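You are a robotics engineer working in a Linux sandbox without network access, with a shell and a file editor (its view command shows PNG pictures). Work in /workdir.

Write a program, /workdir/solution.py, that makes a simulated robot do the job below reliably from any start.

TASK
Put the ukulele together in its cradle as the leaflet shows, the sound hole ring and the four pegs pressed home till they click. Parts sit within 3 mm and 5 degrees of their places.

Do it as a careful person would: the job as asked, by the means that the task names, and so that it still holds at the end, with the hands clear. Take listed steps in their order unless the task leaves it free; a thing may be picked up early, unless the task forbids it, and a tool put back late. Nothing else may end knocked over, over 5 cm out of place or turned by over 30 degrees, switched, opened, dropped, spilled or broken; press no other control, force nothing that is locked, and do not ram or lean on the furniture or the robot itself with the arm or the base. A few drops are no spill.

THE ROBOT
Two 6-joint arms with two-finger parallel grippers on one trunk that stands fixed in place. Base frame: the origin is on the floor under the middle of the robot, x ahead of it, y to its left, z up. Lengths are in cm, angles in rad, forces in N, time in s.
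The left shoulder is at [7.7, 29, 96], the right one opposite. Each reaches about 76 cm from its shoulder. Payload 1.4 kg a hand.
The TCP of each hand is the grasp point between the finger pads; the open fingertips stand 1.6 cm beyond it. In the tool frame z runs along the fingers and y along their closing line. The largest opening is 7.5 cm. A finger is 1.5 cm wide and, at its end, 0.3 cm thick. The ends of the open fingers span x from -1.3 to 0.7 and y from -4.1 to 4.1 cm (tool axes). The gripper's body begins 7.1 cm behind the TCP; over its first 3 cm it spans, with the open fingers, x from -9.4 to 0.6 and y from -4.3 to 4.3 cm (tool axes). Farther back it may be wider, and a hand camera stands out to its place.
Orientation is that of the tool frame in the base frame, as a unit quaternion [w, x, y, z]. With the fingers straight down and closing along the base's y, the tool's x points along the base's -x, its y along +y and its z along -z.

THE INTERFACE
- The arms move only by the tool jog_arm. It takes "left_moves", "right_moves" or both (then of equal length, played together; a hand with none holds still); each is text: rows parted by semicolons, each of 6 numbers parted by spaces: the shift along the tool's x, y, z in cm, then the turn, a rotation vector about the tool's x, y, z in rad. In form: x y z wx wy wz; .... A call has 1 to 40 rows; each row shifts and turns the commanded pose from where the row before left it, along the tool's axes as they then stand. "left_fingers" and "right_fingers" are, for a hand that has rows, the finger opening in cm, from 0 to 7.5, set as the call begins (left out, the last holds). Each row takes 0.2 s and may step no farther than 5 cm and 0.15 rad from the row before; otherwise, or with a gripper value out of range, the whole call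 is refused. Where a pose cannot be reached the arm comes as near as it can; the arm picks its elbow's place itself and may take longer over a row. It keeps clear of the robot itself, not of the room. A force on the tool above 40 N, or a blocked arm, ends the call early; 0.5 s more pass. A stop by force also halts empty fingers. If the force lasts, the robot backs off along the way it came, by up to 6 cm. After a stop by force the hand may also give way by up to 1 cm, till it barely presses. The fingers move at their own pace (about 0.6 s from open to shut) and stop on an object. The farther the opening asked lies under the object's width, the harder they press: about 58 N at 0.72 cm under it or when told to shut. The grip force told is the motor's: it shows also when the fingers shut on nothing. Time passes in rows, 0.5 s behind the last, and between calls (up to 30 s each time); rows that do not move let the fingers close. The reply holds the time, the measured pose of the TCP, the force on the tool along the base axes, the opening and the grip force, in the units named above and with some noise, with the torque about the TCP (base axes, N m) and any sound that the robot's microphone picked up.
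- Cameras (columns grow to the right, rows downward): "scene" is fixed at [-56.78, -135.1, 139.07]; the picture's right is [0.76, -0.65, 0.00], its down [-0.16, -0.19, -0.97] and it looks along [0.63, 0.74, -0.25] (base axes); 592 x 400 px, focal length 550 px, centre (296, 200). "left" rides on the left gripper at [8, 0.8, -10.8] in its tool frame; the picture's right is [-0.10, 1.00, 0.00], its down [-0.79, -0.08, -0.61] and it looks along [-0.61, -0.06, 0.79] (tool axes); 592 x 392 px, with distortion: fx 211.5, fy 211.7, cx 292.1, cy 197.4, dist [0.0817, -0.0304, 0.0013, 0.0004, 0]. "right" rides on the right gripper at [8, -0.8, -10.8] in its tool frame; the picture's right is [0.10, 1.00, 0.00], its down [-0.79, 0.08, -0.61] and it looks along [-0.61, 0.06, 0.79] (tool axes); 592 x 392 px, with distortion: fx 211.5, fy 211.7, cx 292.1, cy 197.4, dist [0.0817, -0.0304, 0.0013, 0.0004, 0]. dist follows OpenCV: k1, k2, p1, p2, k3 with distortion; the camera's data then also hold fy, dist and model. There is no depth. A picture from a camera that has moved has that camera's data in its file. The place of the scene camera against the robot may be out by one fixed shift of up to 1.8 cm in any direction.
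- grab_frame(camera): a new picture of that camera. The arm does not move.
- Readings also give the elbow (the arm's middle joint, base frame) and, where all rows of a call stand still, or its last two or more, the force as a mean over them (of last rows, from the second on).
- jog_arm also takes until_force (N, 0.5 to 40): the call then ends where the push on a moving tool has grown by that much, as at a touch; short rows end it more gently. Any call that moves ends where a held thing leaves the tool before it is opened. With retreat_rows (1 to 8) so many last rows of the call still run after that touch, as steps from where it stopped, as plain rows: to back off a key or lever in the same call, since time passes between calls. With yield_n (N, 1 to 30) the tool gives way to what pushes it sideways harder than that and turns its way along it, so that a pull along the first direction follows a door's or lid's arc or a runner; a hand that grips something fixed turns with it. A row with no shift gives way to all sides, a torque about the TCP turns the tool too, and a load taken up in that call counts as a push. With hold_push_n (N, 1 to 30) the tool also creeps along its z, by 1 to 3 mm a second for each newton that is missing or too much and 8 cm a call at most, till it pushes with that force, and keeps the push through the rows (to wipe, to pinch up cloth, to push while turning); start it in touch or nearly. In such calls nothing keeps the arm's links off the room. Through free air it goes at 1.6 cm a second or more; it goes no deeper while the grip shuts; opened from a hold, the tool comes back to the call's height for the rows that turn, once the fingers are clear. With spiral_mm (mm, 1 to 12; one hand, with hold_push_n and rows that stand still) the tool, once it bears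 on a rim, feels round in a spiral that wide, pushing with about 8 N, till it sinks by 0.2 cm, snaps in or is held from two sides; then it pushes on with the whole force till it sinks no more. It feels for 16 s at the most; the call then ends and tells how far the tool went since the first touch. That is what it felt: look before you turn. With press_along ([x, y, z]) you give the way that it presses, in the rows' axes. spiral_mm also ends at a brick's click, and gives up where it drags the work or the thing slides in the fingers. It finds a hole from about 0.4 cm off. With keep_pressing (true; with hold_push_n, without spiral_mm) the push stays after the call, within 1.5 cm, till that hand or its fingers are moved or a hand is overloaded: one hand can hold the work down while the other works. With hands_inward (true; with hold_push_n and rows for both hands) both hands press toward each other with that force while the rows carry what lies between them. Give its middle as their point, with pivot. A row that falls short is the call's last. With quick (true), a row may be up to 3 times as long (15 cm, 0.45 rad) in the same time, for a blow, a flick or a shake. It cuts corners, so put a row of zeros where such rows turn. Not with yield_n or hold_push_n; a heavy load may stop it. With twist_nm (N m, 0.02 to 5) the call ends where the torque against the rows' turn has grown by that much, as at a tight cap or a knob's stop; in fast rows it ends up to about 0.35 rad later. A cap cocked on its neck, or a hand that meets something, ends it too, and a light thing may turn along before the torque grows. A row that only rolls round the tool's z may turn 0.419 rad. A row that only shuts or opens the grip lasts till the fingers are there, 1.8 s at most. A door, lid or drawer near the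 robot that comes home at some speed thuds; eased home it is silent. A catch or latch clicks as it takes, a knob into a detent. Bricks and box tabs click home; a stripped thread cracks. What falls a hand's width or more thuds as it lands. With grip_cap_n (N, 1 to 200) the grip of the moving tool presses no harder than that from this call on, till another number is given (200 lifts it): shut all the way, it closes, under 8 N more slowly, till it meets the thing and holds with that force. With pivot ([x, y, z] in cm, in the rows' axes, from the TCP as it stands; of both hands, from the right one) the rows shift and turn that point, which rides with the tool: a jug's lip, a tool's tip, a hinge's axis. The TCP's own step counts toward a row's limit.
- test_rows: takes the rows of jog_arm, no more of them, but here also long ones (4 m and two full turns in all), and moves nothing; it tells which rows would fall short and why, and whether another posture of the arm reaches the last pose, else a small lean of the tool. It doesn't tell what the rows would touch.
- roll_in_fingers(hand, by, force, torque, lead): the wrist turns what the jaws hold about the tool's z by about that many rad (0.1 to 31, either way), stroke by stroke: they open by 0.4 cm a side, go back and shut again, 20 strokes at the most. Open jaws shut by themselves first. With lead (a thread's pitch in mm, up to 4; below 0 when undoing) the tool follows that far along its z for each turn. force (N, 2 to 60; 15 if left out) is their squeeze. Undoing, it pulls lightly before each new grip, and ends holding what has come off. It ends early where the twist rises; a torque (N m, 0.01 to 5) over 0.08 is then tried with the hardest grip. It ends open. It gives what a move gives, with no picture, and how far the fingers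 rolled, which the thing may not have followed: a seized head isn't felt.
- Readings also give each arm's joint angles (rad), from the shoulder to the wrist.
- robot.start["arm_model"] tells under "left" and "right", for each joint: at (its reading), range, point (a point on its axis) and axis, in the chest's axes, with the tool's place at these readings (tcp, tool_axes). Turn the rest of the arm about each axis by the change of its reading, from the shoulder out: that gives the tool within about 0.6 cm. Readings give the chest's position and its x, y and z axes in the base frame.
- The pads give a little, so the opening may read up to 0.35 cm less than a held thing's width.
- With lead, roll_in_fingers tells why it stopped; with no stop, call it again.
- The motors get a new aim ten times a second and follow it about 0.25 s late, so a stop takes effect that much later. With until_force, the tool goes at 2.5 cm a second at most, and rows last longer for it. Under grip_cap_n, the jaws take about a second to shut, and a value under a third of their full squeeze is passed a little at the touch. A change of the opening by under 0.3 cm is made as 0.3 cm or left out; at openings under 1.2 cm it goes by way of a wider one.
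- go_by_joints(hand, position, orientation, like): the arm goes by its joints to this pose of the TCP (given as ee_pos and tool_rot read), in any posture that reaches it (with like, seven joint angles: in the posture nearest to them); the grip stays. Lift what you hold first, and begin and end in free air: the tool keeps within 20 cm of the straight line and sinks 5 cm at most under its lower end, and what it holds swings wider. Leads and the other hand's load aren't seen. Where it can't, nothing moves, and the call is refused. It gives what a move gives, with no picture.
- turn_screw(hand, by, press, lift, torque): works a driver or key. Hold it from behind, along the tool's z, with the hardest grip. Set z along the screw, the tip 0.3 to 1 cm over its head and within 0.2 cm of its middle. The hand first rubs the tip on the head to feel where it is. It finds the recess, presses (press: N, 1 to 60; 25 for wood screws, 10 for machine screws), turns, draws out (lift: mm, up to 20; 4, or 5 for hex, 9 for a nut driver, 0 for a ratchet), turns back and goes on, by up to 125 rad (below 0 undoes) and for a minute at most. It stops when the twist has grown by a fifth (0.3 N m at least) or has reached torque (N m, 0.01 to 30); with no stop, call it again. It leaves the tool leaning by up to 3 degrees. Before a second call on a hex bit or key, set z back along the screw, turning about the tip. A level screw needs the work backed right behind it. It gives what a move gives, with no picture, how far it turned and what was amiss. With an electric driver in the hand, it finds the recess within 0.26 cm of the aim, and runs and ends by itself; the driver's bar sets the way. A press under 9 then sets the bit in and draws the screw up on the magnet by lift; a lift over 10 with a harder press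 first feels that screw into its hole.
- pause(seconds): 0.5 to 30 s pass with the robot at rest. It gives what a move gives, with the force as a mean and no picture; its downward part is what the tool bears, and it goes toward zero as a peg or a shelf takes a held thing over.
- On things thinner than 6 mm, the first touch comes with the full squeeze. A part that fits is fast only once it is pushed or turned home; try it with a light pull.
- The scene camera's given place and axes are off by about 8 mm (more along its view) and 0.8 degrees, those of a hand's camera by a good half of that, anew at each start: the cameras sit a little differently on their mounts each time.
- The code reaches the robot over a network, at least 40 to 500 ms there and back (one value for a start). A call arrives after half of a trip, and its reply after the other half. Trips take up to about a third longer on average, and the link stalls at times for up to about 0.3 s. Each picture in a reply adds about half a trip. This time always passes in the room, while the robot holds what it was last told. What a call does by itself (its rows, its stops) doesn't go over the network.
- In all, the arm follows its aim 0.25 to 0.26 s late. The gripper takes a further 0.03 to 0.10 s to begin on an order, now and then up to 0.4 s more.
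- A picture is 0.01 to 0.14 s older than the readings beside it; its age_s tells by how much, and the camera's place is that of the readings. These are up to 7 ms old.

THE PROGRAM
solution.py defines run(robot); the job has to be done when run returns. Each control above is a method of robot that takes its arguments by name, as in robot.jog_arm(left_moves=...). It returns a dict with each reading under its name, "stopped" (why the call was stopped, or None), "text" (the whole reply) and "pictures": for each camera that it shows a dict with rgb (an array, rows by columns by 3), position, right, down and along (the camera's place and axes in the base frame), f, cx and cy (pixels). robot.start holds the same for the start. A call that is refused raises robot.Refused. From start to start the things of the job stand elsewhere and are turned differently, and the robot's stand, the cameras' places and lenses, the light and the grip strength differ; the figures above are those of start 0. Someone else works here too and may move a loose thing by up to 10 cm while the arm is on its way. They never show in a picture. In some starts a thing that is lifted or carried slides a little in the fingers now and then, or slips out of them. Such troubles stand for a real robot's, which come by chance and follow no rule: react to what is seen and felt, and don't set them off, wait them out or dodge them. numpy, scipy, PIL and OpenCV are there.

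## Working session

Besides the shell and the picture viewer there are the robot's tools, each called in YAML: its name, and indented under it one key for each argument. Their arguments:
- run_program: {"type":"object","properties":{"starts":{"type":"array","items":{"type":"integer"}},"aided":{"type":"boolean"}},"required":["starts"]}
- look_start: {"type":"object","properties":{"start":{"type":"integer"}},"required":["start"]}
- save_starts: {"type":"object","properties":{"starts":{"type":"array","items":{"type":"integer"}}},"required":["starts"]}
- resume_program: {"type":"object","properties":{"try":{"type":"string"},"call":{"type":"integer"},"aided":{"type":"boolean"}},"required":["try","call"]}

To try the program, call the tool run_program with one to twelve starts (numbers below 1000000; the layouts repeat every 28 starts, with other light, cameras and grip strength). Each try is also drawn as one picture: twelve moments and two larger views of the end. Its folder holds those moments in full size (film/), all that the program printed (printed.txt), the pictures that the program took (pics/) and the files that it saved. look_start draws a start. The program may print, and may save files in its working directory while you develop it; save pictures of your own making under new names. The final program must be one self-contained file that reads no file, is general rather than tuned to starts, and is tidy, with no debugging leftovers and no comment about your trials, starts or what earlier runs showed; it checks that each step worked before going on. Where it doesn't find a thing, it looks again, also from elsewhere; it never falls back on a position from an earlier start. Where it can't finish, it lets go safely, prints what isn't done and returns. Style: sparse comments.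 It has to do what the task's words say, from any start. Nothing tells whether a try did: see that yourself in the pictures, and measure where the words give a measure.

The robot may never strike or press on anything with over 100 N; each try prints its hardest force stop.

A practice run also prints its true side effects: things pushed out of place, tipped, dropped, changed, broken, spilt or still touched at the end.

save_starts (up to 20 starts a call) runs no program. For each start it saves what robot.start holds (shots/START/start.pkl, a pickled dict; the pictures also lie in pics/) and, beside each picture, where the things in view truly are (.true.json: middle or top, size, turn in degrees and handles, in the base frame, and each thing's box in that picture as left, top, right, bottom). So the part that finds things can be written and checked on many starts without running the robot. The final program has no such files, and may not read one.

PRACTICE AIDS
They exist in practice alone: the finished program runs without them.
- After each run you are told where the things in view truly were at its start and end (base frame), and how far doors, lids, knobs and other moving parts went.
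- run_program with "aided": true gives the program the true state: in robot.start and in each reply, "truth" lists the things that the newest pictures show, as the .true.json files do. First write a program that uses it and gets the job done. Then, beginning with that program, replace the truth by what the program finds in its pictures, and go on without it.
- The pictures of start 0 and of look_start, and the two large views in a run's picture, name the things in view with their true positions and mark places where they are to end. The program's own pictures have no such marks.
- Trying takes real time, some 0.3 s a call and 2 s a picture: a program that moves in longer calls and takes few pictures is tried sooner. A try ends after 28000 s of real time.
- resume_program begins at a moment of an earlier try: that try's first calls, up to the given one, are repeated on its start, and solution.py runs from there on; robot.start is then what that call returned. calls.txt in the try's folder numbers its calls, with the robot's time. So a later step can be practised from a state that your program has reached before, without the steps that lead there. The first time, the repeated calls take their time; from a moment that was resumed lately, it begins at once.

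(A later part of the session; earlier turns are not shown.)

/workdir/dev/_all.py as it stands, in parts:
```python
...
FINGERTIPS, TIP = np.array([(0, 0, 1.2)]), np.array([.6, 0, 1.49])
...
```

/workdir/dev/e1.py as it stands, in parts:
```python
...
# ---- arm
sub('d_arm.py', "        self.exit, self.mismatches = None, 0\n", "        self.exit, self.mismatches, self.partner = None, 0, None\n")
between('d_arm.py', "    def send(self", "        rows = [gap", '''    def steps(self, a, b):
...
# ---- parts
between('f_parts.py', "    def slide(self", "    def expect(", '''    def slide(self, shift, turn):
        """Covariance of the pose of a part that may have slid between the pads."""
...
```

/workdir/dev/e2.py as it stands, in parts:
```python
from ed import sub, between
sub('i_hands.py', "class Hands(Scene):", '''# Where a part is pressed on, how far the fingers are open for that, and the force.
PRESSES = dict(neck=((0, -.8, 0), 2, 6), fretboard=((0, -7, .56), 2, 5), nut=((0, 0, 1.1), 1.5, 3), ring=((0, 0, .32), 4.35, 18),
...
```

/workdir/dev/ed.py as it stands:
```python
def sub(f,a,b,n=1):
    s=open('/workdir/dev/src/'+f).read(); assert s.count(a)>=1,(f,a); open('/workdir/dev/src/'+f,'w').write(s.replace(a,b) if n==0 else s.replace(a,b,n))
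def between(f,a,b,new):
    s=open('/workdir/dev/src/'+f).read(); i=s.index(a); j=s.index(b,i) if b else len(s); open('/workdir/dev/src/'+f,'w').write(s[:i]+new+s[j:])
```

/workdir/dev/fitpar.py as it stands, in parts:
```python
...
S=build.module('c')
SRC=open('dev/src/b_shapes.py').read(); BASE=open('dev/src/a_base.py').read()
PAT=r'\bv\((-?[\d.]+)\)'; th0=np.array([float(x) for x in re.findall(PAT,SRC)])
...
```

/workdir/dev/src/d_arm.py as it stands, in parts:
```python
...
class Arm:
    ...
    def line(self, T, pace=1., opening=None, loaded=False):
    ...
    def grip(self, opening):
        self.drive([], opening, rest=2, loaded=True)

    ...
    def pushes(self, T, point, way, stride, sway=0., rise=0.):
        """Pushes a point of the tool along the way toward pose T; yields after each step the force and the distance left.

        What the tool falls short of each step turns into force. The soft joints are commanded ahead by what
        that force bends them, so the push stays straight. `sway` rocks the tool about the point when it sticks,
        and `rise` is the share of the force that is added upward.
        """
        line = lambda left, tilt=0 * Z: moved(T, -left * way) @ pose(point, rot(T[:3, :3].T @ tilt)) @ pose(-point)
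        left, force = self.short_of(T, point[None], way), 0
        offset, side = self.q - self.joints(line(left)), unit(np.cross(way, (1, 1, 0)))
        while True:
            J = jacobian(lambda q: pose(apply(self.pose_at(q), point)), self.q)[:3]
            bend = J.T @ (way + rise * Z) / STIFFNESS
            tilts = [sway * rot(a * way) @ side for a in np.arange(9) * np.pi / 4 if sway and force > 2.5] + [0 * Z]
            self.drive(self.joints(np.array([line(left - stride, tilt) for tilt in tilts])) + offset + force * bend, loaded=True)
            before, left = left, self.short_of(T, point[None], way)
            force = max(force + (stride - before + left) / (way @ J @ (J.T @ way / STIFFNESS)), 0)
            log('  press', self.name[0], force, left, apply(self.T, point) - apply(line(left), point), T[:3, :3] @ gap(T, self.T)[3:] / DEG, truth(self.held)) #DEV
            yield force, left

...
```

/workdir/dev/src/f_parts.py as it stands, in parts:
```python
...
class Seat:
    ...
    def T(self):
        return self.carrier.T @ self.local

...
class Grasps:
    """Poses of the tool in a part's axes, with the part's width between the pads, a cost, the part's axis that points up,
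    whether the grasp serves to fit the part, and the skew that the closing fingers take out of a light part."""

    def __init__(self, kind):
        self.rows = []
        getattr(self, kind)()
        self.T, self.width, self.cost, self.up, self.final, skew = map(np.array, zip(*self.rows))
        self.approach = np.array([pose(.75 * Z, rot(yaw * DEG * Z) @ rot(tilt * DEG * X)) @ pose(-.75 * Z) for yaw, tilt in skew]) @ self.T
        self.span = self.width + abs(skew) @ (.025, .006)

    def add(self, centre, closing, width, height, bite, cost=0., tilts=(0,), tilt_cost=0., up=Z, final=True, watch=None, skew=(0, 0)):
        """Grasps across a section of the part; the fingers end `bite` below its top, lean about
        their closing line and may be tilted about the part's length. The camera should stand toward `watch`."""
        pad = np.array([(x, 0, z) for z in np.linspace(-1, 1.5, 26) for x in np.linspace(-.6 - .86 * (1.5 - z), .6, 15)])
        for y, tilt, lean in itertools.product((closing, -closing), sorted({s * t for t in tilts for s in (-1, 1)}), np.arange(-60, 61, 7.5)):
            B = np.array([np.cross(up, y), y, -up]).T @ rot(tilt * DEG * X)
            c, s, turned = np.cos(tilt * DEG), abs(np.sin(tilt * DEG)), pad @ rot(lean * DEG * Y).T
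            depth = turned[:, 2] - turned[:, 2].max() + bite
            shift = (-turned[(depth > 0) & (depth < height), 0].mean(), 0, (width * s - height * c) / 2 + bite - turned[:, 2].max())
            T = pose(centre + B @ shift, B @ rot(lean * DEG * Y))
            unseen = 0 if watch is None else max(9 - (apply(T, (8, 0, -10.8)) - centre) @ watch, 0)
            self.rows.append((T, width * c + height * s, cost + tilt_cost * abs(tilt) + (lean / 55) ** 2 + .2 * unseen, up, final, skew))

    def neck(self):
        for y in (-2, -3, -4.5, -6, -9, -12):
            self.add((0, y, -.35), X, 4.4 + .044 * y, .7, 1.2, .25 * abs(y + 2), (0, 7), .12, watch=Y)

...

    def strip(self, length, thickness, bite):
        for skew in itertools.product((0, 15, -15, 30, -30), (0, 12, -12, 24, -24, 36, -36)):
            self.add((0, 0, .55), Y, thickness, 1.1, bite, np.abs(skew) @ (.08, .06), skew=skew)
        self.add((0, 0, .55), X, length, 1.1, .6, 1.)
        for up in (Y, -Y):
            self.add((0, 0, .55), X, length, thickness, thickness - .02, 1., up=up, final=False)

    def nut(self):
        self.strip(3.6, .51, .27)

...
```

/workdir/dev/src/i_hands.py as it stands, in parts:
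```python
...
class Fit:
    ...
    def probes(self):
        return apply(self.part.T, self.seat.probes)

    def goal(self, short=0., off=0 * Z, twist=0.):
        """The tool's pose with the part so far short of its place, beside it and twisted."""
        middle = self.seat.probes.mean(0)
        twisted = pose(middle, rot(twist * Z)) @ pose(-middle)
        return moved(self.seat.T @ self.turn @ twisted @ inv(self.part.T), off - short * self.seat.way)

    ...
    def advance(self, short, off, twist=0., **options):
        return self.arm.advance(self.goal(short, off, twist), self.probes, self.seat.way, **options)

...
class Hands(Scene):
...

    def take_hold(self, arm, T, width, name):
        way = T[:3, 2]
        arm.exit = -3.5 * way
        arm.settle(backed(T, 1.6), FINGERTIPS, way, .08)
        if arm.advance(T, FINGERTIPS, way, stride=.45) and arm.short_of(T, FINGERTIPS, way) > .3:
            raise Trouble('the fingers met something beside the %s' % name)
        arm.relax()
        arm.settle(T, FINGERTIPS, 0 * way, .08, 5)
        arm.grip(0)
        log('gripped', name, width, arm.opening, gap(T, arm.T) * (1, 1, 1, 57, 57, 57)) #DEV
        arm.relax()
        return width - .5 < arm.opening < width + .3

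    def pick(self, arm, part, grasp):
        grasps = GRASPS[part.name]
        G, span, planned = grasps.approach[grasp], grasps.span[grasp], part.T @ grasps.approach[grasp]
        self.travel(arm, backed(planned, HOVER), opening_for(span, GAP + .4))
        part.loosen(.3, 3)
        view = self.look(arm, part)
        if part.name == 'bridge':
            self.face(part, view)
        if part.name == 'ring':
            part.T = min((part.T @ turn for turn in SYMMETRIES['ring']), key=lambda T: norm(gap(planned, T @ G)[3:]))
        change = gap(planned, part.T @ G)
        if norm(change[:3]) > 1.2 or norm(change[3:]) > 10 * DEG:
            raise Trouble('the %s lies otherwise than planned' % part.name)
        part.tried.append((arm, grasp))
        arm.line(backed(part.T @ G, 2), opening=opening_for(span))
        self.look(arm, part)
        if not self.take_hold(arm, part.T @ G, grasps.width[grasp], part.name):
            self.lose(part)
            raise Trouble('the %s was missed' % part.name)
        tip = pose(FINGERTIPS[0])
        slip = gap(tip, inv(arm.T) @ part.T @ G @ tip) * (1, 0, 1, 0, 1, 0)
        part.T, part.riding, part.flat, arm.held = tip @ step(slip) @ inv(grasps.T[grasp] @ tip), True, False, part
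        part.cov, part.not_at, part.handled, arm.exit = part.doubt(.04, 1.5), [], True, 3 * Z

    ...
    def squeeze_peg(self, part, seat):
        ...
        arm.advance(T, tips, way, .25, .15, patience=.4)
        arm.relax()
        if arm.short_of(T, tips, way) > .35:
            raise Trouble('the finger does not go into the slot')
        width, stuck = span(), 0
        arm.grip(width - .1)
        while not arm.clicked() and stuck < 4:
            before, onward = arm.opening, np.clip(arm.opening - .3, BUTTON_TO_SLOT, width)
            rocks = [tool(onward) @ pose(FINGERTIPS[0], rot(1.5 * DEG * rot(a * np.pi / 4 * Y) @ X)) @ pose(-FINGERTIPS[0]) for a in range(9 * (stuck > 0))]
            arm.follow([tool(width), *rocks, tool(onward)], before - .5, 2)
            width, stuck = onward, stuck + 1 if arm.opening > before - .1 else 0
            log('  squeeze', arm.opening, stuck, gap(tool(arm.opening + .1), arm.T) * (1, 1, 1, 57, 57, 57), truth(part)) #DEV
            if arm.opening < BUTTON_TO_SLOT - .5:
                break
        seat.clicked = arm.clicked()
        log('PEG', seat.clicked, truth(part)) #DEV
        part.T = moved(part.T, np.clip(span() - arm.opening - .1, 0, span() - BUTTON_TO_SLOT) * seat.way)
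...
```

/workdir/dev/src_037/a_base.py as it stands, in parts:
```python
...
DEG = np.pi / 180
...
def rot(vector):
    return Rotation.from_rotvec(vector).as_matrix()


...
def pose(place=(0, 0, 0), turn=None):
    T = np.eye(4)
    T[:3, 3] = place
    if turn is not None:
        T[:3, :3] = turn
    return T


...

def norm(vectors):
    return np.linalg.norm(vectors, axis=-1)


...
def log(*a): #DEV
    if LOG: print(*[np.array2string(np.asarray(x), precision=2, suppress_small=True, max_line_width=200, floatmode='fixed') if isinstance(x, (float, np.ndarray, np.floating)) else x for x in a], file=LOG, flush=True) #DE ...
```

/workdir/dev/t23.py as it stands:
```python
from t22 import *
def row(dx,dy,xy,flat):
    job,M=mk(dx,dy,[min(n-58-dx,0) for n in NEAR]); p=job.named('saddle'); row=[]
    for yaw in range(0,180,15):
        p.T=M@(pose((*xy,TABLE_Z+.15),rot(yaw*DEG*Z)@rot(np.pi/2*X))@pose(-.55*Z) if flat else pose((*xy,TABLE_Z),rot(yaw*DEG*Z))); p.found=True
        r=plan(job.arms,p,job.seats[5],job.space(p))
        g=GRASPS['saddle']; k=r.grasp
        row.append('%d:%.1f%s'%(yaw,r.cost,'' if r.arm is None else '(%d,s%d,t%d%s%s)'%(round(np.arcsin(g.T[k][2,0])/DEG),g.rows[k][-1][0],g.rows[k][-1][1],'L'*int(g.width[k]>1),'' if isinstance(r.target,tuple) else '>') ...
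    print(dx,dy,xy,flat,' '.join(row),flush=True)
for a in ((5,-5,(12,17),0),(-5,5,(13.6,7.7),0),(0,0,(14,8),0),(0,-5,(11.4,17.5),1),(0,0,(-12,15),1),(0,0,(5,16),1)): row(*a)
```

View /tmp/c.jpg

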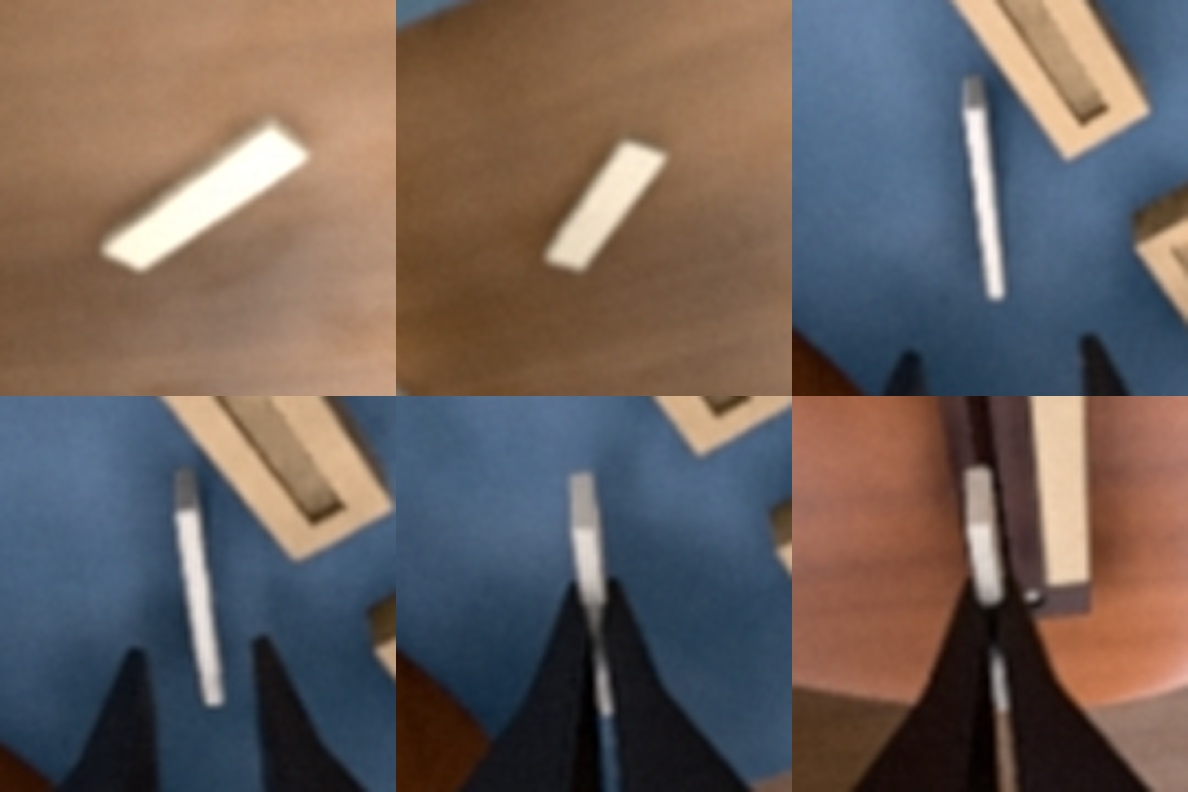

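```bash
cd /workdir/dev; python - <<'E'
from ed import sub,between
between('f_parts.py','    """Poses of the tool in a part','    def add(self','''    """Poses of the tool in a part's axes, with the part's width between the pads, a cost, the part's axis that
    points up, and whether the grasp serves to fit the part. The hand may approach askew, with a wider span:
    the closing fingers then turn a light part in line."""

    def __init__(self, kind):
        self.rows = []
        getattr(self, kind)()
        self.T, self.approach, self.width, self.span, self.cost, self.up, self.final = map(np.array, zip(*self.rows))

''')
sub('f_parts.py',"def add(self, centre, closing, width, height, bite, cost=0., tilts=(0,), tilt_cost=0., up=Z, final=True, watch=None, skew=(0, 0)):",
"def add(self, centre, closing, width, height, bite, cost=0., tilts=(0,), tilt_cost=0., up=Z, final=True, watch=None,\n            skew=np.eye(4), spare=0.):")
between('f_parts.py',"            self.rows.append(","    def neck(","""            across, total = width * c + height * s, cost + tilt_cost * abs(tilt) + (lean / 55) ** 2 + .2 * unseen
            self.rows.append((T, skew @ T, across, across + spare, total, up, final))

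""")
between('f_parts.py',"    def strip(","    def nut(","""    def strip(self, length, thickness, bite):
        for yaw, tilt in itertools.product((0, 15, -15, 30, -30), (0, 12, -12, 24, -24, 36, -36)):
            self.add((0, 0, .55), Y, thickness, 1.1, bite, .08 * abs(yaw) + .06 * abs(tilt),
                     skew=turned_about(.75 * Z, rot(yaw * DEG * Z) @ rot(tilt * DEG * X)), spare=.025 * abs(yaw) + .006 * abs(tilt))
        self.add((0, 0, .55), X, length, 1.1, .6, 1.)
        for up, flip in itertools.product((Y, -Y), (0, np.pi)):
            self.add((0, 0, .92), X, length, thickness, thickness - .02, 1., up=up, final=False, skew=turned_about(.55 * Z, rot(flip * Y)))

""")
sub('a_base.py',"def norm(","def turned_about(point, turn):\n    return pose(point, turn) @ pose(-point)\n\n\ndef norm(")
sub('d_arm.py',"pose(point, rot(T[:3, :3].T @ tilt)) @ pose(-point)","turned_about(point, rot(T[:3, :3].T @ tilt))")
sub('i_hands.py',"""        middle = self.seat.probes.mean(0)
        twisted = pose(middle, rot(twist * Z)) @ pose(-middle)
""","""        twisted = turned_about(self.seat.probes.mean(0), rot(twist * Z))
""")
sub('i_hands.py',"pose(FINGERTIPS[0], rot(1.5 * DEG * rot(a * np.pi / 4 * Y) @ X)) @ pose(-FINGERTIPS[0])","turned_about(FINGERTIPS[0], rot(1.5 * DEG * rot(a * np.pi / 4 * Y) @ X))")
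sub('i_hands.py',"    def take_hold(self, arm, T, width, name):\n","    def take_hold(self, arm, T, width, name, on_floor=False):\n")
sub('i_hands.py',"        arm.grip(0)\n        log('gripped'","        if on_floor:\n            arm.advance(T, FINGERTIPS, -Z, .4, .15, patience=.5)\n        arm.grip(0)\n        log('gripped'")
sub('i_hands.py',"grasps.width[grasp], part.name):","grasps.width[grasp], part.name, grasps.up[grasp, 2] == 0):")
E
sed -i "s/g.rows\[k\]\[-1\]\[0\],g.rows\[k\]\[-1\]\[1\]/*(rotvec((g.approach[k]@inv(g.T[k]))[:3,:3])\/DEG)[[2,0]].round()/; s/^for a in ((5,-5,(12,17),0),(-5,5,(13.6,7.7),0),(0,0,(14,8),0),/for a in (/" t23.py; time python t23.py
```

```text
0 -5 (11.4, 17.5) 1 0:inf 15:inf 30:inf 45:5.4(45,s0,t0L>) 60:5.3(45,s0,t0L>) 75:inf 90:inf 105:inf 120:inf 135:inf 150:inf 165:inf
0 0 (-12, 15) 1 0:inf 15:inf 30:inf 45:inf 60:inf 75:inf 90:inf 105:inf 120:inf 135:inf 150:inf 165:inf
0 0 (5, 16) 1 0:inf 15:inf 30:inf 45:inf 60:inf 75:inf 90:inf 105:inf 120:inf 135:inf 150:inf 165:inf
real	0m23.222s
user	0m26.717s
sys	0m1.103s
```

```bash
cd /workdir/dev; ls; ls src; wc src/*; cat cfg.txt; cat build.py
```

```text
__pycache__
_all.py
b_shapes_0.bak
ba.py
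build.py
cfg.txt
common.py
crop.py
e1.py
e2.py
ed.py
fing.py
fitfing.py
fitpar.py
kin1.py
l.sh
layouts.py
lg.sh
m.jpg
m.png
m2.png
mont.py
ortho.py
ov
pts.py
rep.py
rows.pkl
run_a.py
run_c.py
run_fing.py
run_parts.py
run_rep.py
run_survey.py
s.sh
src
src_036
src_037
src_ctx6
surv.py
sv.pkl
t1.py
t10.py
t11.py
t12.py
t13.py
t14.py
t15.py
t16.py
t17.py
t18.py
t19.py
t2.py
t20.py
t21.py
t22.py
t23.py
t3.py
t4.py
t5.py
t6.py
t7.py
t8.py
t9.py
tab.py
views.pkl
views2.pkl
viz.py
x1.py
xlib.py
a_base.py
b_shapes.py
c_vision.py
d_arm.py
e_find.py
f_parts.py
g_space.py
h_scene.py
i_hands.py
j_job.py
    80    253   1877 src/a_base.py
   270   1599  13068 src/b_shapes.py
   193   1459  10793 src/c_vision.py
   272   1920  14260 src/d_arm.py
   124   1004   7613 src/e_find.py
   176   1302   9339 src/f_parts.py
   193   1480  10617 src/g_space.py
   299   2094  16993 src/h_scene.py
   405   2311  20066 src/i_hands.py
   250   1120  11128 src/j_job.py
  2262  14542 115754 total
{'all':dict(also=('neck',),troubles=5)}
import re,glob,sys,types
def source(upto=None,strip=True):
    fs=[f for f in sorted(glob.glob('/workdir/dev/src/*.py')) if upto is None or f.split('/')[-1][0]<=upto]
    s='\n\n'.join(open(f).read() for f in fs)
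    return re.sub(r'\bv\((-?[\d.]+)\)',r'\1',s) if strip else s
def module(upto=None):
    m=types.ModuleType('S'); s=source(upto); open('/workdir/dev/_all.py','w').write(s); exec(compile(s,'/workdir/dev/_all.py','exec'),m.__dict__); return m
if __name__=='__main__':
    s=source()
    if '--final' in sys.argv: sys.argv.remove('--final'); s=re.sub(r'\n{4,}','\n\n\n',''.join(l for l in s.splitlines(True) if '#DEV' not in l)).rstrip()+'\n'
    if len(sys.argv)>1: s+='\n\n'+'\n'.join(open(f).read() for f in sys.argv[1:])
    open('/workdir/solution.py','w').write(s); compile(s,'s','exec')
```

```bash
cd /workdir/dev; cat src/f_parts.py src/g_space.py
```

```text
# ---------------------------------------------------------------- the kit

PADS = np.array([0, 0, 1.2])
HALF_TURNS = [pose(turn=rot(np.pi * axis)) for axis in (0 * Z, Z, X, Y)]
RESTING = {kind: [rot(angle * DEG * X) for angle in dict(neck=[5], nut=[0, 90], saddle=[0, 90]).get(kind, [0])] for kind in SHAPES}
HOLDERS = dict(neck=[pose((-16.5, -17.95, NECK_DEPTH))], fretboard=[pose((-18, 19.41, .8))], nut=[pose((-3.5, 20.5, .75))],
               saddle=[pose((4, 20.5, .75))], peg=[pose((x, -44.4, 1.6), rot(np.pi / 2 * Z)) for x in PEG_RESTS])
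FIRM = dict(peg=(.04, .35), nut=(.08, 2.5))  # how little these slide in the fingers from picture to picture
SYMMETRIES = dict(ring=[pose(turn=rot(a * DEG * Z)) for a in range(0, 360, 15)], peg=HALF_TURNS[::2], nut=HALF_TURNS[:2], saddle=HALF_TURNS[:2])


class Part(Thing):
    def __init__(self, kind):
        super().__init__(kind, SHAPES[kind])
        self.found, self.flat, self.handled, self.seat = False, False, False, None
        self.last_seen, self.not_at, self.tried = None, [], []
        self.middle = (self.shape.low + self.shape.high) / 2

    def doubt(self, shift, turn, upright=True):
        """Covariance of the pose from deviations about the part's middle, in the axes it is given in or its own."""
        R = self.T[:3, :3].T if upright else np.eye(3)
        A = np.block([[R, np.cross(np.eye(3), self.middle) @ R], [np.zeros((3, 3)), R]])
        return A @ spread(shift, turn) @ A.T

    def loosen(self, shift, turn):
        """Allows for a move; a part that lies flat can only slide."""
        freedom = .08 if self.flat else 1
        self.cov = self.cov + self.doubt((shift, shift, shift * freedom), (turn * freedom, turn * freedom, turn))

    def slide(self, shift, turn):
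        """Covariance of the pose of a part that may have slid between the pads."""
        R = self.T[:3, :3].T
        A = np.block([[R, R @ np.cross(np.eye(3), PADS - self.T[:3, 3])], [np.zeros((3, 3)), R]])
        return A @ spread((shift, .03, shift), (.6, turn, .6)) @ A.T

    def expect(self, watched):
        """Allows for what the part may have done since the last picture."""
        if self.riding:
            self.cov = self.slide(*FIRM[self.name]) if self.name in FIRM else self.cov + self.slide(.1, 4)
        elif self.name == 'body':
            self.move_to(step(.7 * gap(np.eye(4), self.T) * (1, 1, 0, 0, 0, 1)))
            self.cov = spread((.1, .1, .01), (.03, .1, 1)) if watched else spread((.05, .05, .01), (.03, .05, .2))
        elif self.seat:
            yaw = np.clip(gap(self.seat.T, self.T)[5], -3 * DEG, 3 * DEG)
            self.move_to(self.seat.T @ pose(turn=rot(yaw * Z)))
            self.cov = spread((.04, .08, .03), (.2, .6, 2) if watched else (.15, .5, .3))
        else:
            self.loosen(*((.1, 1.) if watched else (.02, .2)))

    @property
    def points(self):
        return apply(self.T, self.shape.points)

    @property
    def place(self):
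        return apply(self.T, self.middle)

    def floor(self):
        """The height of the board or the table, if all of the part is over one of them."""
        over = (abs(self.points[:, :2] - (-6.5, -14)) < (16, 40)).all(1)
        return 0 if over.all() else None if over.any() else TABLE_Z


# How far a part may seem off its place, along the seat's axes and in degrees: to be home, and to be on its way there.
HOME = dict(fretboard=(.4, .45, .22, 3), nut=(.16, .3, .2, 10), bridge=(.35, .35, .22, 4), saddle=(.35, .3, .2, 8))
STARTED = dict(neck=(.6, .6, .7, 5), fretboard=(.25, .3, .42, 3), nut=(.7, .25, .4, 12), ring=(.3, .3, .75, 7),
               bridge=(.25, .25, .42, 5), saddle=(.25, .2, .4, 8), peg=(3.6, .55, .55, 15))


class Seat:
    """Where a part belongs on its carrier. It goes in along `way` and engages `entry` cm before it is home.
    `probes` are the points of the part that have to meet."""

    def __init__(self, kind, carrier, T, entry, probes, way=-Z):
        self.kind, self.carrier, self.local, self.entry = kind, carrier, T, entry
        self.probes, self.local_way = np.array(probes, float), way
        self.part, self.clicked, self.presses = None, False, 0

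    @property
    def T(self):
        return self.carrier.T @ self.local

    @property
    def way(self):
        return self.T[:3, :3] @ self.local_way

    def turn_of(self, T):
        """Of the ways round that the part may sit, the nearest to a pose."""
        return min(SYMMETRIES.get(self.kind, [np.eye(4)]), key=lambda turn: norm(gap(self.T @ turn, T)[3:]))

    def misfit(self, part):
        """How far a part's middle is off its place along the seat's axes, and by how many degrees it is turned."""
        angles = gap(self.T @ self.turn_of(part.T), part.T)[3:] * (1, 1, self.kind != 'ring')
        return np.r_[apply(inv(self.T), part.place) - part.middle, norm(angles) / DEG]

    def holds(self, part, limits=STARTED):
        return (abs(self.misfit(part)) < limits[self.kind]).all()


def seats_of(body, neck, bridge):
    """In the leaflet's order."""
    seats = [Seat('neck', body, pose((0, -12, TOP)), NECK_DEPTH, [(0, 0, -NECK_DEPTH), (0, 1.5, -NECK_DEPTH)]),
             Seat('fretboard', neck, pose(), .52, [(0, y, 0) for y in NECK_PINS]),
             Seat('nut', neck, pose((0, np.mean(GROOVE), -.32)), .84, [(-1.8, 0, 0), (1.8, 0, 0)]),
             Seat('ring', body, pose((0, SOUND_HOLE_Y, TOP)), .78, [(0, 0, -.78)]),
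             Seat('bridge', body, pose((0, BRIDGE_PIN[1], TOP)), .52, [(-BRIDGE_PIN[0], 0, 0), (BRIDGE_PIN[0], 0, 0)]),
             Seat('saddle', bridge, pose((0, -.51, .3)), .5, [(-2.2, 0, 0), (2.2, 0, 0)])]
    for k in (0, 2, 1, 3):
        T = pose((0, PEG_HOLES[k], PEG_HOLE_Z)) @ HALF_TURNS[k % 2] @ pose((4.38 - HEAD_HALF) * X)
        seats.append(Seat('peg', neck, T, 4.38, [(0, 0, 0)], X))
    return seats


class Grasps:
    """Poses of the tool in a part's axes, with the part's width between the pads, a cost, the part's axis that
    points up, and whether the grasp serves to fit the part. The hand may approach askew, with a wider span:
    the closing fingers then turn a light part in line."""

    def __init__(self, kind):
        self.rows = []
        getattr(self, kind)()
        self.T, self.approach, self.width, self.span, self.cost, self.up, self.final = map(np.array, zip(*self.rows))

    def add(self, centre, closing, width, height, bite, cost=0., tilts=(0,), tilt_cost=0., up=Z, final=True, watch=None,
            skew=np.eye(4), spare=0.):
        """Grasps across a section of the part; the fingers end `bite` below its top, lean about
        their closing line and may be tilted about the part's length. The camera should stand toward `watch`."""
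        pad = np.array([(x, 0, z) for z in np.linspace(-1, 1.5, 26) for x in np.linspace(-.6 - .86 * (1.5 - z), .6, 15)])
        for y, tilt, lean in itertools.product((closing, -closing), sorted({s * t for t in tilts for s in (-1, 1)}), np.arange(-60, 61, 7.5)):
            B = np.array([np.cross(up, y), y, -up]).T @ rot(tilt * DEG * X)
            c, s, turned = np.cos(tilt * DEG), abs(np.sin(tilt * DEG)), pad @ rot(lean * DEG * Y).T
            depth = turned[:, 2] - turned[:, 2].max() + bite
            shift = (-turned[(depth > 0) & (depth < height), 0].mean(), 0, (width * s - height * c) / 2 + bite - turned[:, 2].max())
            T = pose(centre + B @ shift, B @ rot(lean * DEG * Y))
            unseen = 0 if watch is None else max(9 - (apply(T, (8, 0, -10.8)) - centre) @ watch, 0)
            across, total = width * c + height * s, cost + tilt_cost * abs(tilt) + (lean / 55) ** 2 + .2 * unseen
            self.rows.append((T, skew @ T, across, across + spare, total, up, final))

    def neck(self):
        for y in (-2, -3, -4.5, -6, -9, -12):
            self.add((0, y, -.35), X, 4.4 + .044 * y, .7, 1.2, .25 * abs(y + 2), (0, 7), .12, watch=Y)

    def fretboard(self):
        for y in (-2.5, -5, -7.5, -10, -12.5):
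            self.add((0, y, .26), X, 4.38 + .046 * y, .52, .38, .1 * abs(y + 7.5), (0, 7), .08)

    def strip(self, length, thickness, bite):
        for yaw, tilt in itertools.product((0, 15, -15, 30, -30), (0, 12, -12, 24, -24, 36, -36)):
            self.add((0, 0, .55), Y, thickness, 1.1, bite, .08 * abs(yaw) + .06 * abs(tilt),
                     skew=turned_about(.75 * Z, rot(yaw * DEG * Z) @ rot(tilt * DEG * X)), spare=.025 * abs(yaw) + .006 * abs(tilt))
        self.add((0, 0, .55), X, length, 1.1, .6, 1.)
        for up, flip in itertools.product((Y, -Y), (0, np.pi)):
            self.add((0, 0, .92), X, length, thickness, thickness - .02, 1., up=up, final=False, skew=turned_about(.55 * Z, rot(flip * Y)))

    def nut(self):
        self.strip(3.6, .51, .27)

    def saddle(self):
        self.strip(4.4, .3, .42)

    def ring(self):
        for a in range(0, 180, 15):
            self.add((0, 0, .16), rot(a * DEG * Z)[0], 5.6, .32, .6)

    def bridge(self):
        self.add((0, 0, .4), Y, 2.18, .8, .62)
        self.add((0, 0, .4), X, 6.8, .8, .62, 2.)
        for x in (-1.6, 1.6):
            self.add((x, 0, .4), Y, 2.18, .8, .62, .6)

    def peg(self):
        self.add((-6.3, 0, 0), Y, 1.9, .64, .62)
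        self.add((-3.1, 0, 0), Y, .65, .65, .62, 3., (0, 12, 24, 36), .02, final=False)


GRASPS = {kind: Grasps(kind) for kind in SHAPES if kind != 'body'}
# ---------------------------------------------------------------- room to move

CELL, CORNER, GRID = .1, np.array([-45, -80]), (800, 1350)
MARGINS, TRUNK = (.1, .2, .4, .8), (16, 24)
# The leaflet, and the leads that lie on either side of the board: x, y and height.
KEEP_OUT = ((15.5, 19, -34, 9, 4), (19, 30, -34, 9, 25), (-1.2, 30, 29.7, 55, .4), (-1.2, 30, -80, -57.6, .4))


def cells(points):
    i, j = np.moveaxis(((points[..., :2] - CORNER) / CELL).astype(int), -1, 0)
    return np.clip(i, 0, GRID[0] - 1), np.clip(j, 0, GRID[1] - 1)


def stamp(heights, shape, T):
    corners = apply(T, shape.points)
    (i0, i1), (j0, j1) = cells(np.array([corners.min(0) - .3, corners.max(0) + .5]))
    plan = np.stack(np.meshgrid(np.arange(i0, i1), np.arange(j0, j1), indexing='ij'), -1)
    eye = corners.mean(0) + 300 * Z
    rays = np.c_[(plan.reshape(-1, 2) + .5) * CELL + CORNER - eye[:2], np.full(plan.size // 2, -300.)]
    depth = shape.cast(apply(inv(T), eye), rays @ T[:3, :3])[0].reshape(plan.shape[:2])
    heights[i0:i1, j0:j1] = np.maximum(heights[i0:i1, j0:j1], eye[2] - 300 * depth)


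def fill(heights, outline, z):
    cv2.fillConvexPoly(heights, np.int32((outline - CORNER) / CELL)[:, ::-1].copy(), float(z))


def fixed_heights():
    heights = np.full(GRID, TABLE_Z, np.float32)
    fill(heights, rectangle(-22.5, 9.5, -54, 26), 0)
    for name, shape in [*FIXTURES.items(), ('body', SHAPES['body'])]:
        if name not in ('table', 'board'):
            stamp(heights, shape, np.eye(4))
    return heights


def hand_points():
    """Points on the fingertips and on the rest of the hand; the fourth number is the side that they open to."""
    def finger(levels):
        for z, side in itertools.product(levels, (-1, 1)):
            back, thick = (np.interp(z, (-5.5, -1.13, 1.49), values) for values in ((-6.25, -2.84, -.58), (2.56, .73, .26)))
            yield from ((x, side * y, z, side) for x in np.linspace(back, .62, 3 if z > -2 else 4) for y in (0, thick))

    carriers = [(x, side * 3.3, z, side) for x in (-9, -6, -3, .9) for z in (-6, -9) for side in (-1, 1)]
    palm = [(x, y, z, 0) for x in (-9.4, -4, .9) for y in (-4.7, -1.6, 1.6, 4.7) for z in (-7, -10)]
    camera = [(x, y, z, 0) for x, z in ((4, -11), (7, -10), (9, -9.8), (10.4, -11.4), (10, -13)) for y in (-2, 0, 2)]
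    return np.array(list(finger((1.49, .9, .1)))), np.array([*finger((-1.13, -2.5, -4, -5.5)), *carriers, *palm, *camera])


FIXED_HEIGHTS = fixed_heights()
TIPS, HULL = hand_points()


class Space:
    """The heights of all that is in the way, widened by several margins."""

    def __init__(self, placed, table):
        self.heights = FIXED_HEIGHTS.copy()
        for *sides, z in KEEP_OUT:
            fill(self.heights, apply(table, level(rectangle(*sides), 0))[:, :2], z)
        for shape, T in placed:
            stamp(self.heights, shape, T)
        widened = lambda r: cv2.dilate(self.heights, np.ones((2 * round(r / CELL) + 1,) * 2, np.uint8))
        self.fine = [widened(r) - .04 for r in MARGINS]
        self.coarse = [widened(3 * r) + 1.5 * r for r in MARGINS]

    @staticmethod
    def clear(maps, points):
        """How many of the margins each set of points keeps."""
        where = cells(points)
        return sum((points[..., 2] > m[where]).all(-1) for m in maps)

    def room(self, arm, T, opening, load=np.zeros((0, 3))):
        place = lambda p: p @ np.swapaxes(T[:, :3, :3], 1, 2) + T[:, None, :3, 3]
        opened = lambda p: place(p[:, :3] + np.multiply.outer(opening * np.ones(len(T)) / 2, np.outer(p[:, 3], Y)))
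        wrist = place(-TOOL[None])
        ahead = unit((wrist - shoulder(arm.side) - arm.errors[:3]) * (1, 1, 0))
        ahead = unit(np.cross(np.cross(T[:, None, :3, 2], ahead), T[:, None, :3, 2]))
        motors = [wrist + reach * ahead + 4 * d for reach in (0, 6) for d in (-Z, X, -X, Y, -Y)]
        hull = np.concatenate([opened(HULL), *motors], 1)
        at_trunk = (abs(hull[..., :2] - arm.errors[:2]) < TRUNK).all(-1).any(-1)
        return np.minimum(self.clear(self.fine, np.concatenate([opened(TIPS), place(load)], 1)), self.clear(self.coarse, hull)) * ~at_trunk


# ---------------------------------------------------------------- planning

GAP, HOVER = .6, 5.5
FINGERTIPS, TIP = np.array([(0, 0, 1.2)]), np.array([.6, 0, 1.49])
# Fixtures by which a hand can hold the board: the fingertips' place, the width, a cost.
HANDLES = dict(left=[((x, 20.5, .25), 1.6, cost) for x, cost in ((-4.6, .1), (-3.5, 0), (-2.4, .1), (2.8, .3), (4, .3))] + [((-18, 19.5, .2), 1., .8)],
               right=[((x, -27, z), 2.09, .2 * abs(x)) for x in (-1.5, 0, 1.5) for z in (1.8, 2.6)] + [((-16.5, -33, 1.), 2.04, 0)])
CRAMPED = np.array([np.inf, 2.2, 1, .3, 0])
Route = collections.namedtuple('Route', 'cost arm grasp target')


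def opening_for(width, gap=GAP):
    return np.minimum(width + 2 * gap, 7.5)


def strain(arm, poses, checks=()):
    """Cost of holding each of many stacks of tool poses; infinite out of reach or in collision."""
    slack = np.min([leeway(arm.joints(T)) for T in poses], 0)
    cost = np.where(slack > .02, 14 * np.maximum(.35 - slack, 0) ** 2, np.inf)
    for space, T, opening in checks:
        able = np.isfinite(cost)
        cost[able] += CRAMPED[space.room(arm, T[able], np.broadcast_to(opening, cost.shape)[able])] / len(checks)
    return cost


def strain_lying(arm, grasps, chosen, T, space=None, taking=True):
    """Cost of the chosen grasps on a part that lies at T (one pose or many)."""
    tool = T[..., None, :, :] @ (grasps.approach if taking else grasps.T)[chosen]
    checks = [(space, backed(tool, d), opening_for(grasps.span[chosen])) for d in ((0, 1.2) if space else ())]
    return strain(arm, [tool, backed(tool, HOVER), moved(tool, 2.5 * Z)], checks)


def strain_seated(arm, seat, space):
    """For each grasp, the least cost of fitting the part with it, and the part's turn in the seat for that."""
    grasps, turns = GRASPS[seat.kind], np.array(SYMMETRIES.get(seat.kind, [np.eye(4)]))
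    tool = (seat.T @ turns)[:, None] @ grasps.T
    ends = [moved(tool, -d * seat.way) for d in (dict(ring=.6, peg=.9).get(seat.kind, .28), seat.entry + 1)]
    opening = opening_for(grasps.width, .35)
    cost = strain(arm, [tool, ends[1], backed(ends[0], 3)], [(space, T, opening) for T in ends])
    cost[:, ~grasps.final] = np.inf
    return cost.min(0), turns[cost.argmin(0)]


def free_spots(part, space):
    """Poses in which the part can be put down on the board, and what it costs that they are cramped."""
    turn = RESTING[part.name][0]
    points = (part.shape.points - part.middle) @ turn.T
    height = -points[:, 2].min()
    spots = np.array([pose((x, y, height), rot(a * DEG * Z) @ turn) @ pose(-part.middle)
                      for x in np.arange(-19, -8, 2) for y in np.arange(-40, 23, 3) for a in range(0, 360, 30)])
    points = part.shape.points[::1 + len(points) // 150] @ np.swapaxes(spots[:, :3, :3], 1, 2) + spots[:, None, :3, 3]
    on_board = (abs(points[..., :2] - (-13.75, -14)) < (7.75, 39)).all((1, 2))
    room = space.clear(space.coarse, points + 1.25 * Z) * (space.clear(space.fine, points + .1 * Z) == 4) * on_board
    return spots[room > 0], CRAMPED[room[room > 0]] / 2


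def plan(arms, part, seat, space, later=None):
    """The best next move of a part: into its seat, or to a spot on the board from which that is easier.

    With `later`, the arms as they will stand to the board when the part is fitted, it is always to a spot.
    """
    grasps = GRASPS[part.name]
    loose = part.points[:, 2].min() < .3
    upright = np.flatnonzero((grasps.up @ part.T[2, :3] > .6) & (loose | (grasps.span == grasps.width)))
    take, fit, routes = {}, {}, [Route(np.inf, None, None, None)]
    for arm, fitter in zip(arms, later or arms):
        tried = sum(1.2 * (norm(grasps.approach - grasps.approach[k]).sum(1) < 1.2) for other, k in part.tried if other is arm)
        take[arm] = np.full(len(grasps.T), np.inf)
        take[arm][upright] = (grasps.cost + tried)[upright] + strain_lying(arm, grasps, upright, part.T, space)
        cost, turns = strain_seated(fitter, seat, space)
        k = (take[arm] + cost).argmin()
        routes += [] if later else [Route(take[arm][k] + cost[k], arm, k, (seat, turns[k]))]
        fit[fitter] = cost + grasps.cost + np.where(grasps.up[:, 2] > .6, 0, np.inf)
    best = min(routes, key=lambda route: route.cost)
    if best.cost < 3.5 or np.isfinite(best.cost) and seat.holds(part):
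        return best

    def leg(costs, spots, space=None):
        table = np.full((len(spots), len(arms), len(grasps.T)), np.inf)
        for k, (arm, cost) in enumerate(costs.items()):
            chosen = np.argsort(cost)[:60]
            table[:, k, chosen] = cost[chosen] + strain_lying(arm, grasps, chosen, spots, space, False)
        return table.reshape(len(spots), len(arms) * len(grasps.T))

    spots, extra = free_spots(part, space)
    extra = extra + 2.5 + .004 * norm(part.place - spots[:, :3, :3] @ part.middle - spots[:, :3, 3])
    first = np.argsort(extra + leg(take, spots).min(1) + leg(fit, spots).min(1).clip(0, 20))[:80]
    put, total = leg(take, spots[first], space), extra[first] + leg(fit, spots[first], space).min(1).clip(0, 20)
    for spot, costs, rest in zip(spots[first], put, total):
        k, grasp = divmod(costs.argmin(), len(grasps.T))
        routes.append(Route(costs.min() + rest, arms[k], grasp, spot))
    return min(routes, key=lambda route: route.cost)


def vice(side, lean, aside, span, free=0.):
    """The tool's pose, in the axes of a peg's seat, with one fingertip on the shaft inside the slot and the other
    a little lower, beyond the button. `span` is the distance from the slot's wall to the button's end."""
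    R = rot(-np.arcsin(.6 / span) * Y) @ np.array([side * Y, side * X, -Z]).T @ rot(lean * DEG * Y)
    return pose((BUTTON_TO_SLOT - 7.3 + free) * X + R @ (aside, -side * (span / 2 + free), -1.84), R)


def plan_haul(arm, shift, space):
    """The pose and the width of the best hold on the board for sliding it along x."""
    options = [(pose(place - R @ TIP, R), width, cost) for place, width, cost in HANDLES[arm.name]
               for R in (leaning(0, lean * DEG) for lean in range(10, 50, 5))]
    poses, widths, costs = map(np.array, zip(*options))
    costs = costs - 6 * poses[:, 2, 2] + strain(arm, [backed(moved(poses, d * X), b) for d in (0, shift) for b in (0, 3)],
                                                [(space, backed(poses, d), opening_for(widths)) for d in (0, 1.2)])
    return costs.min(), poses[costs.argmin()], widths[costs.argmin()]
```

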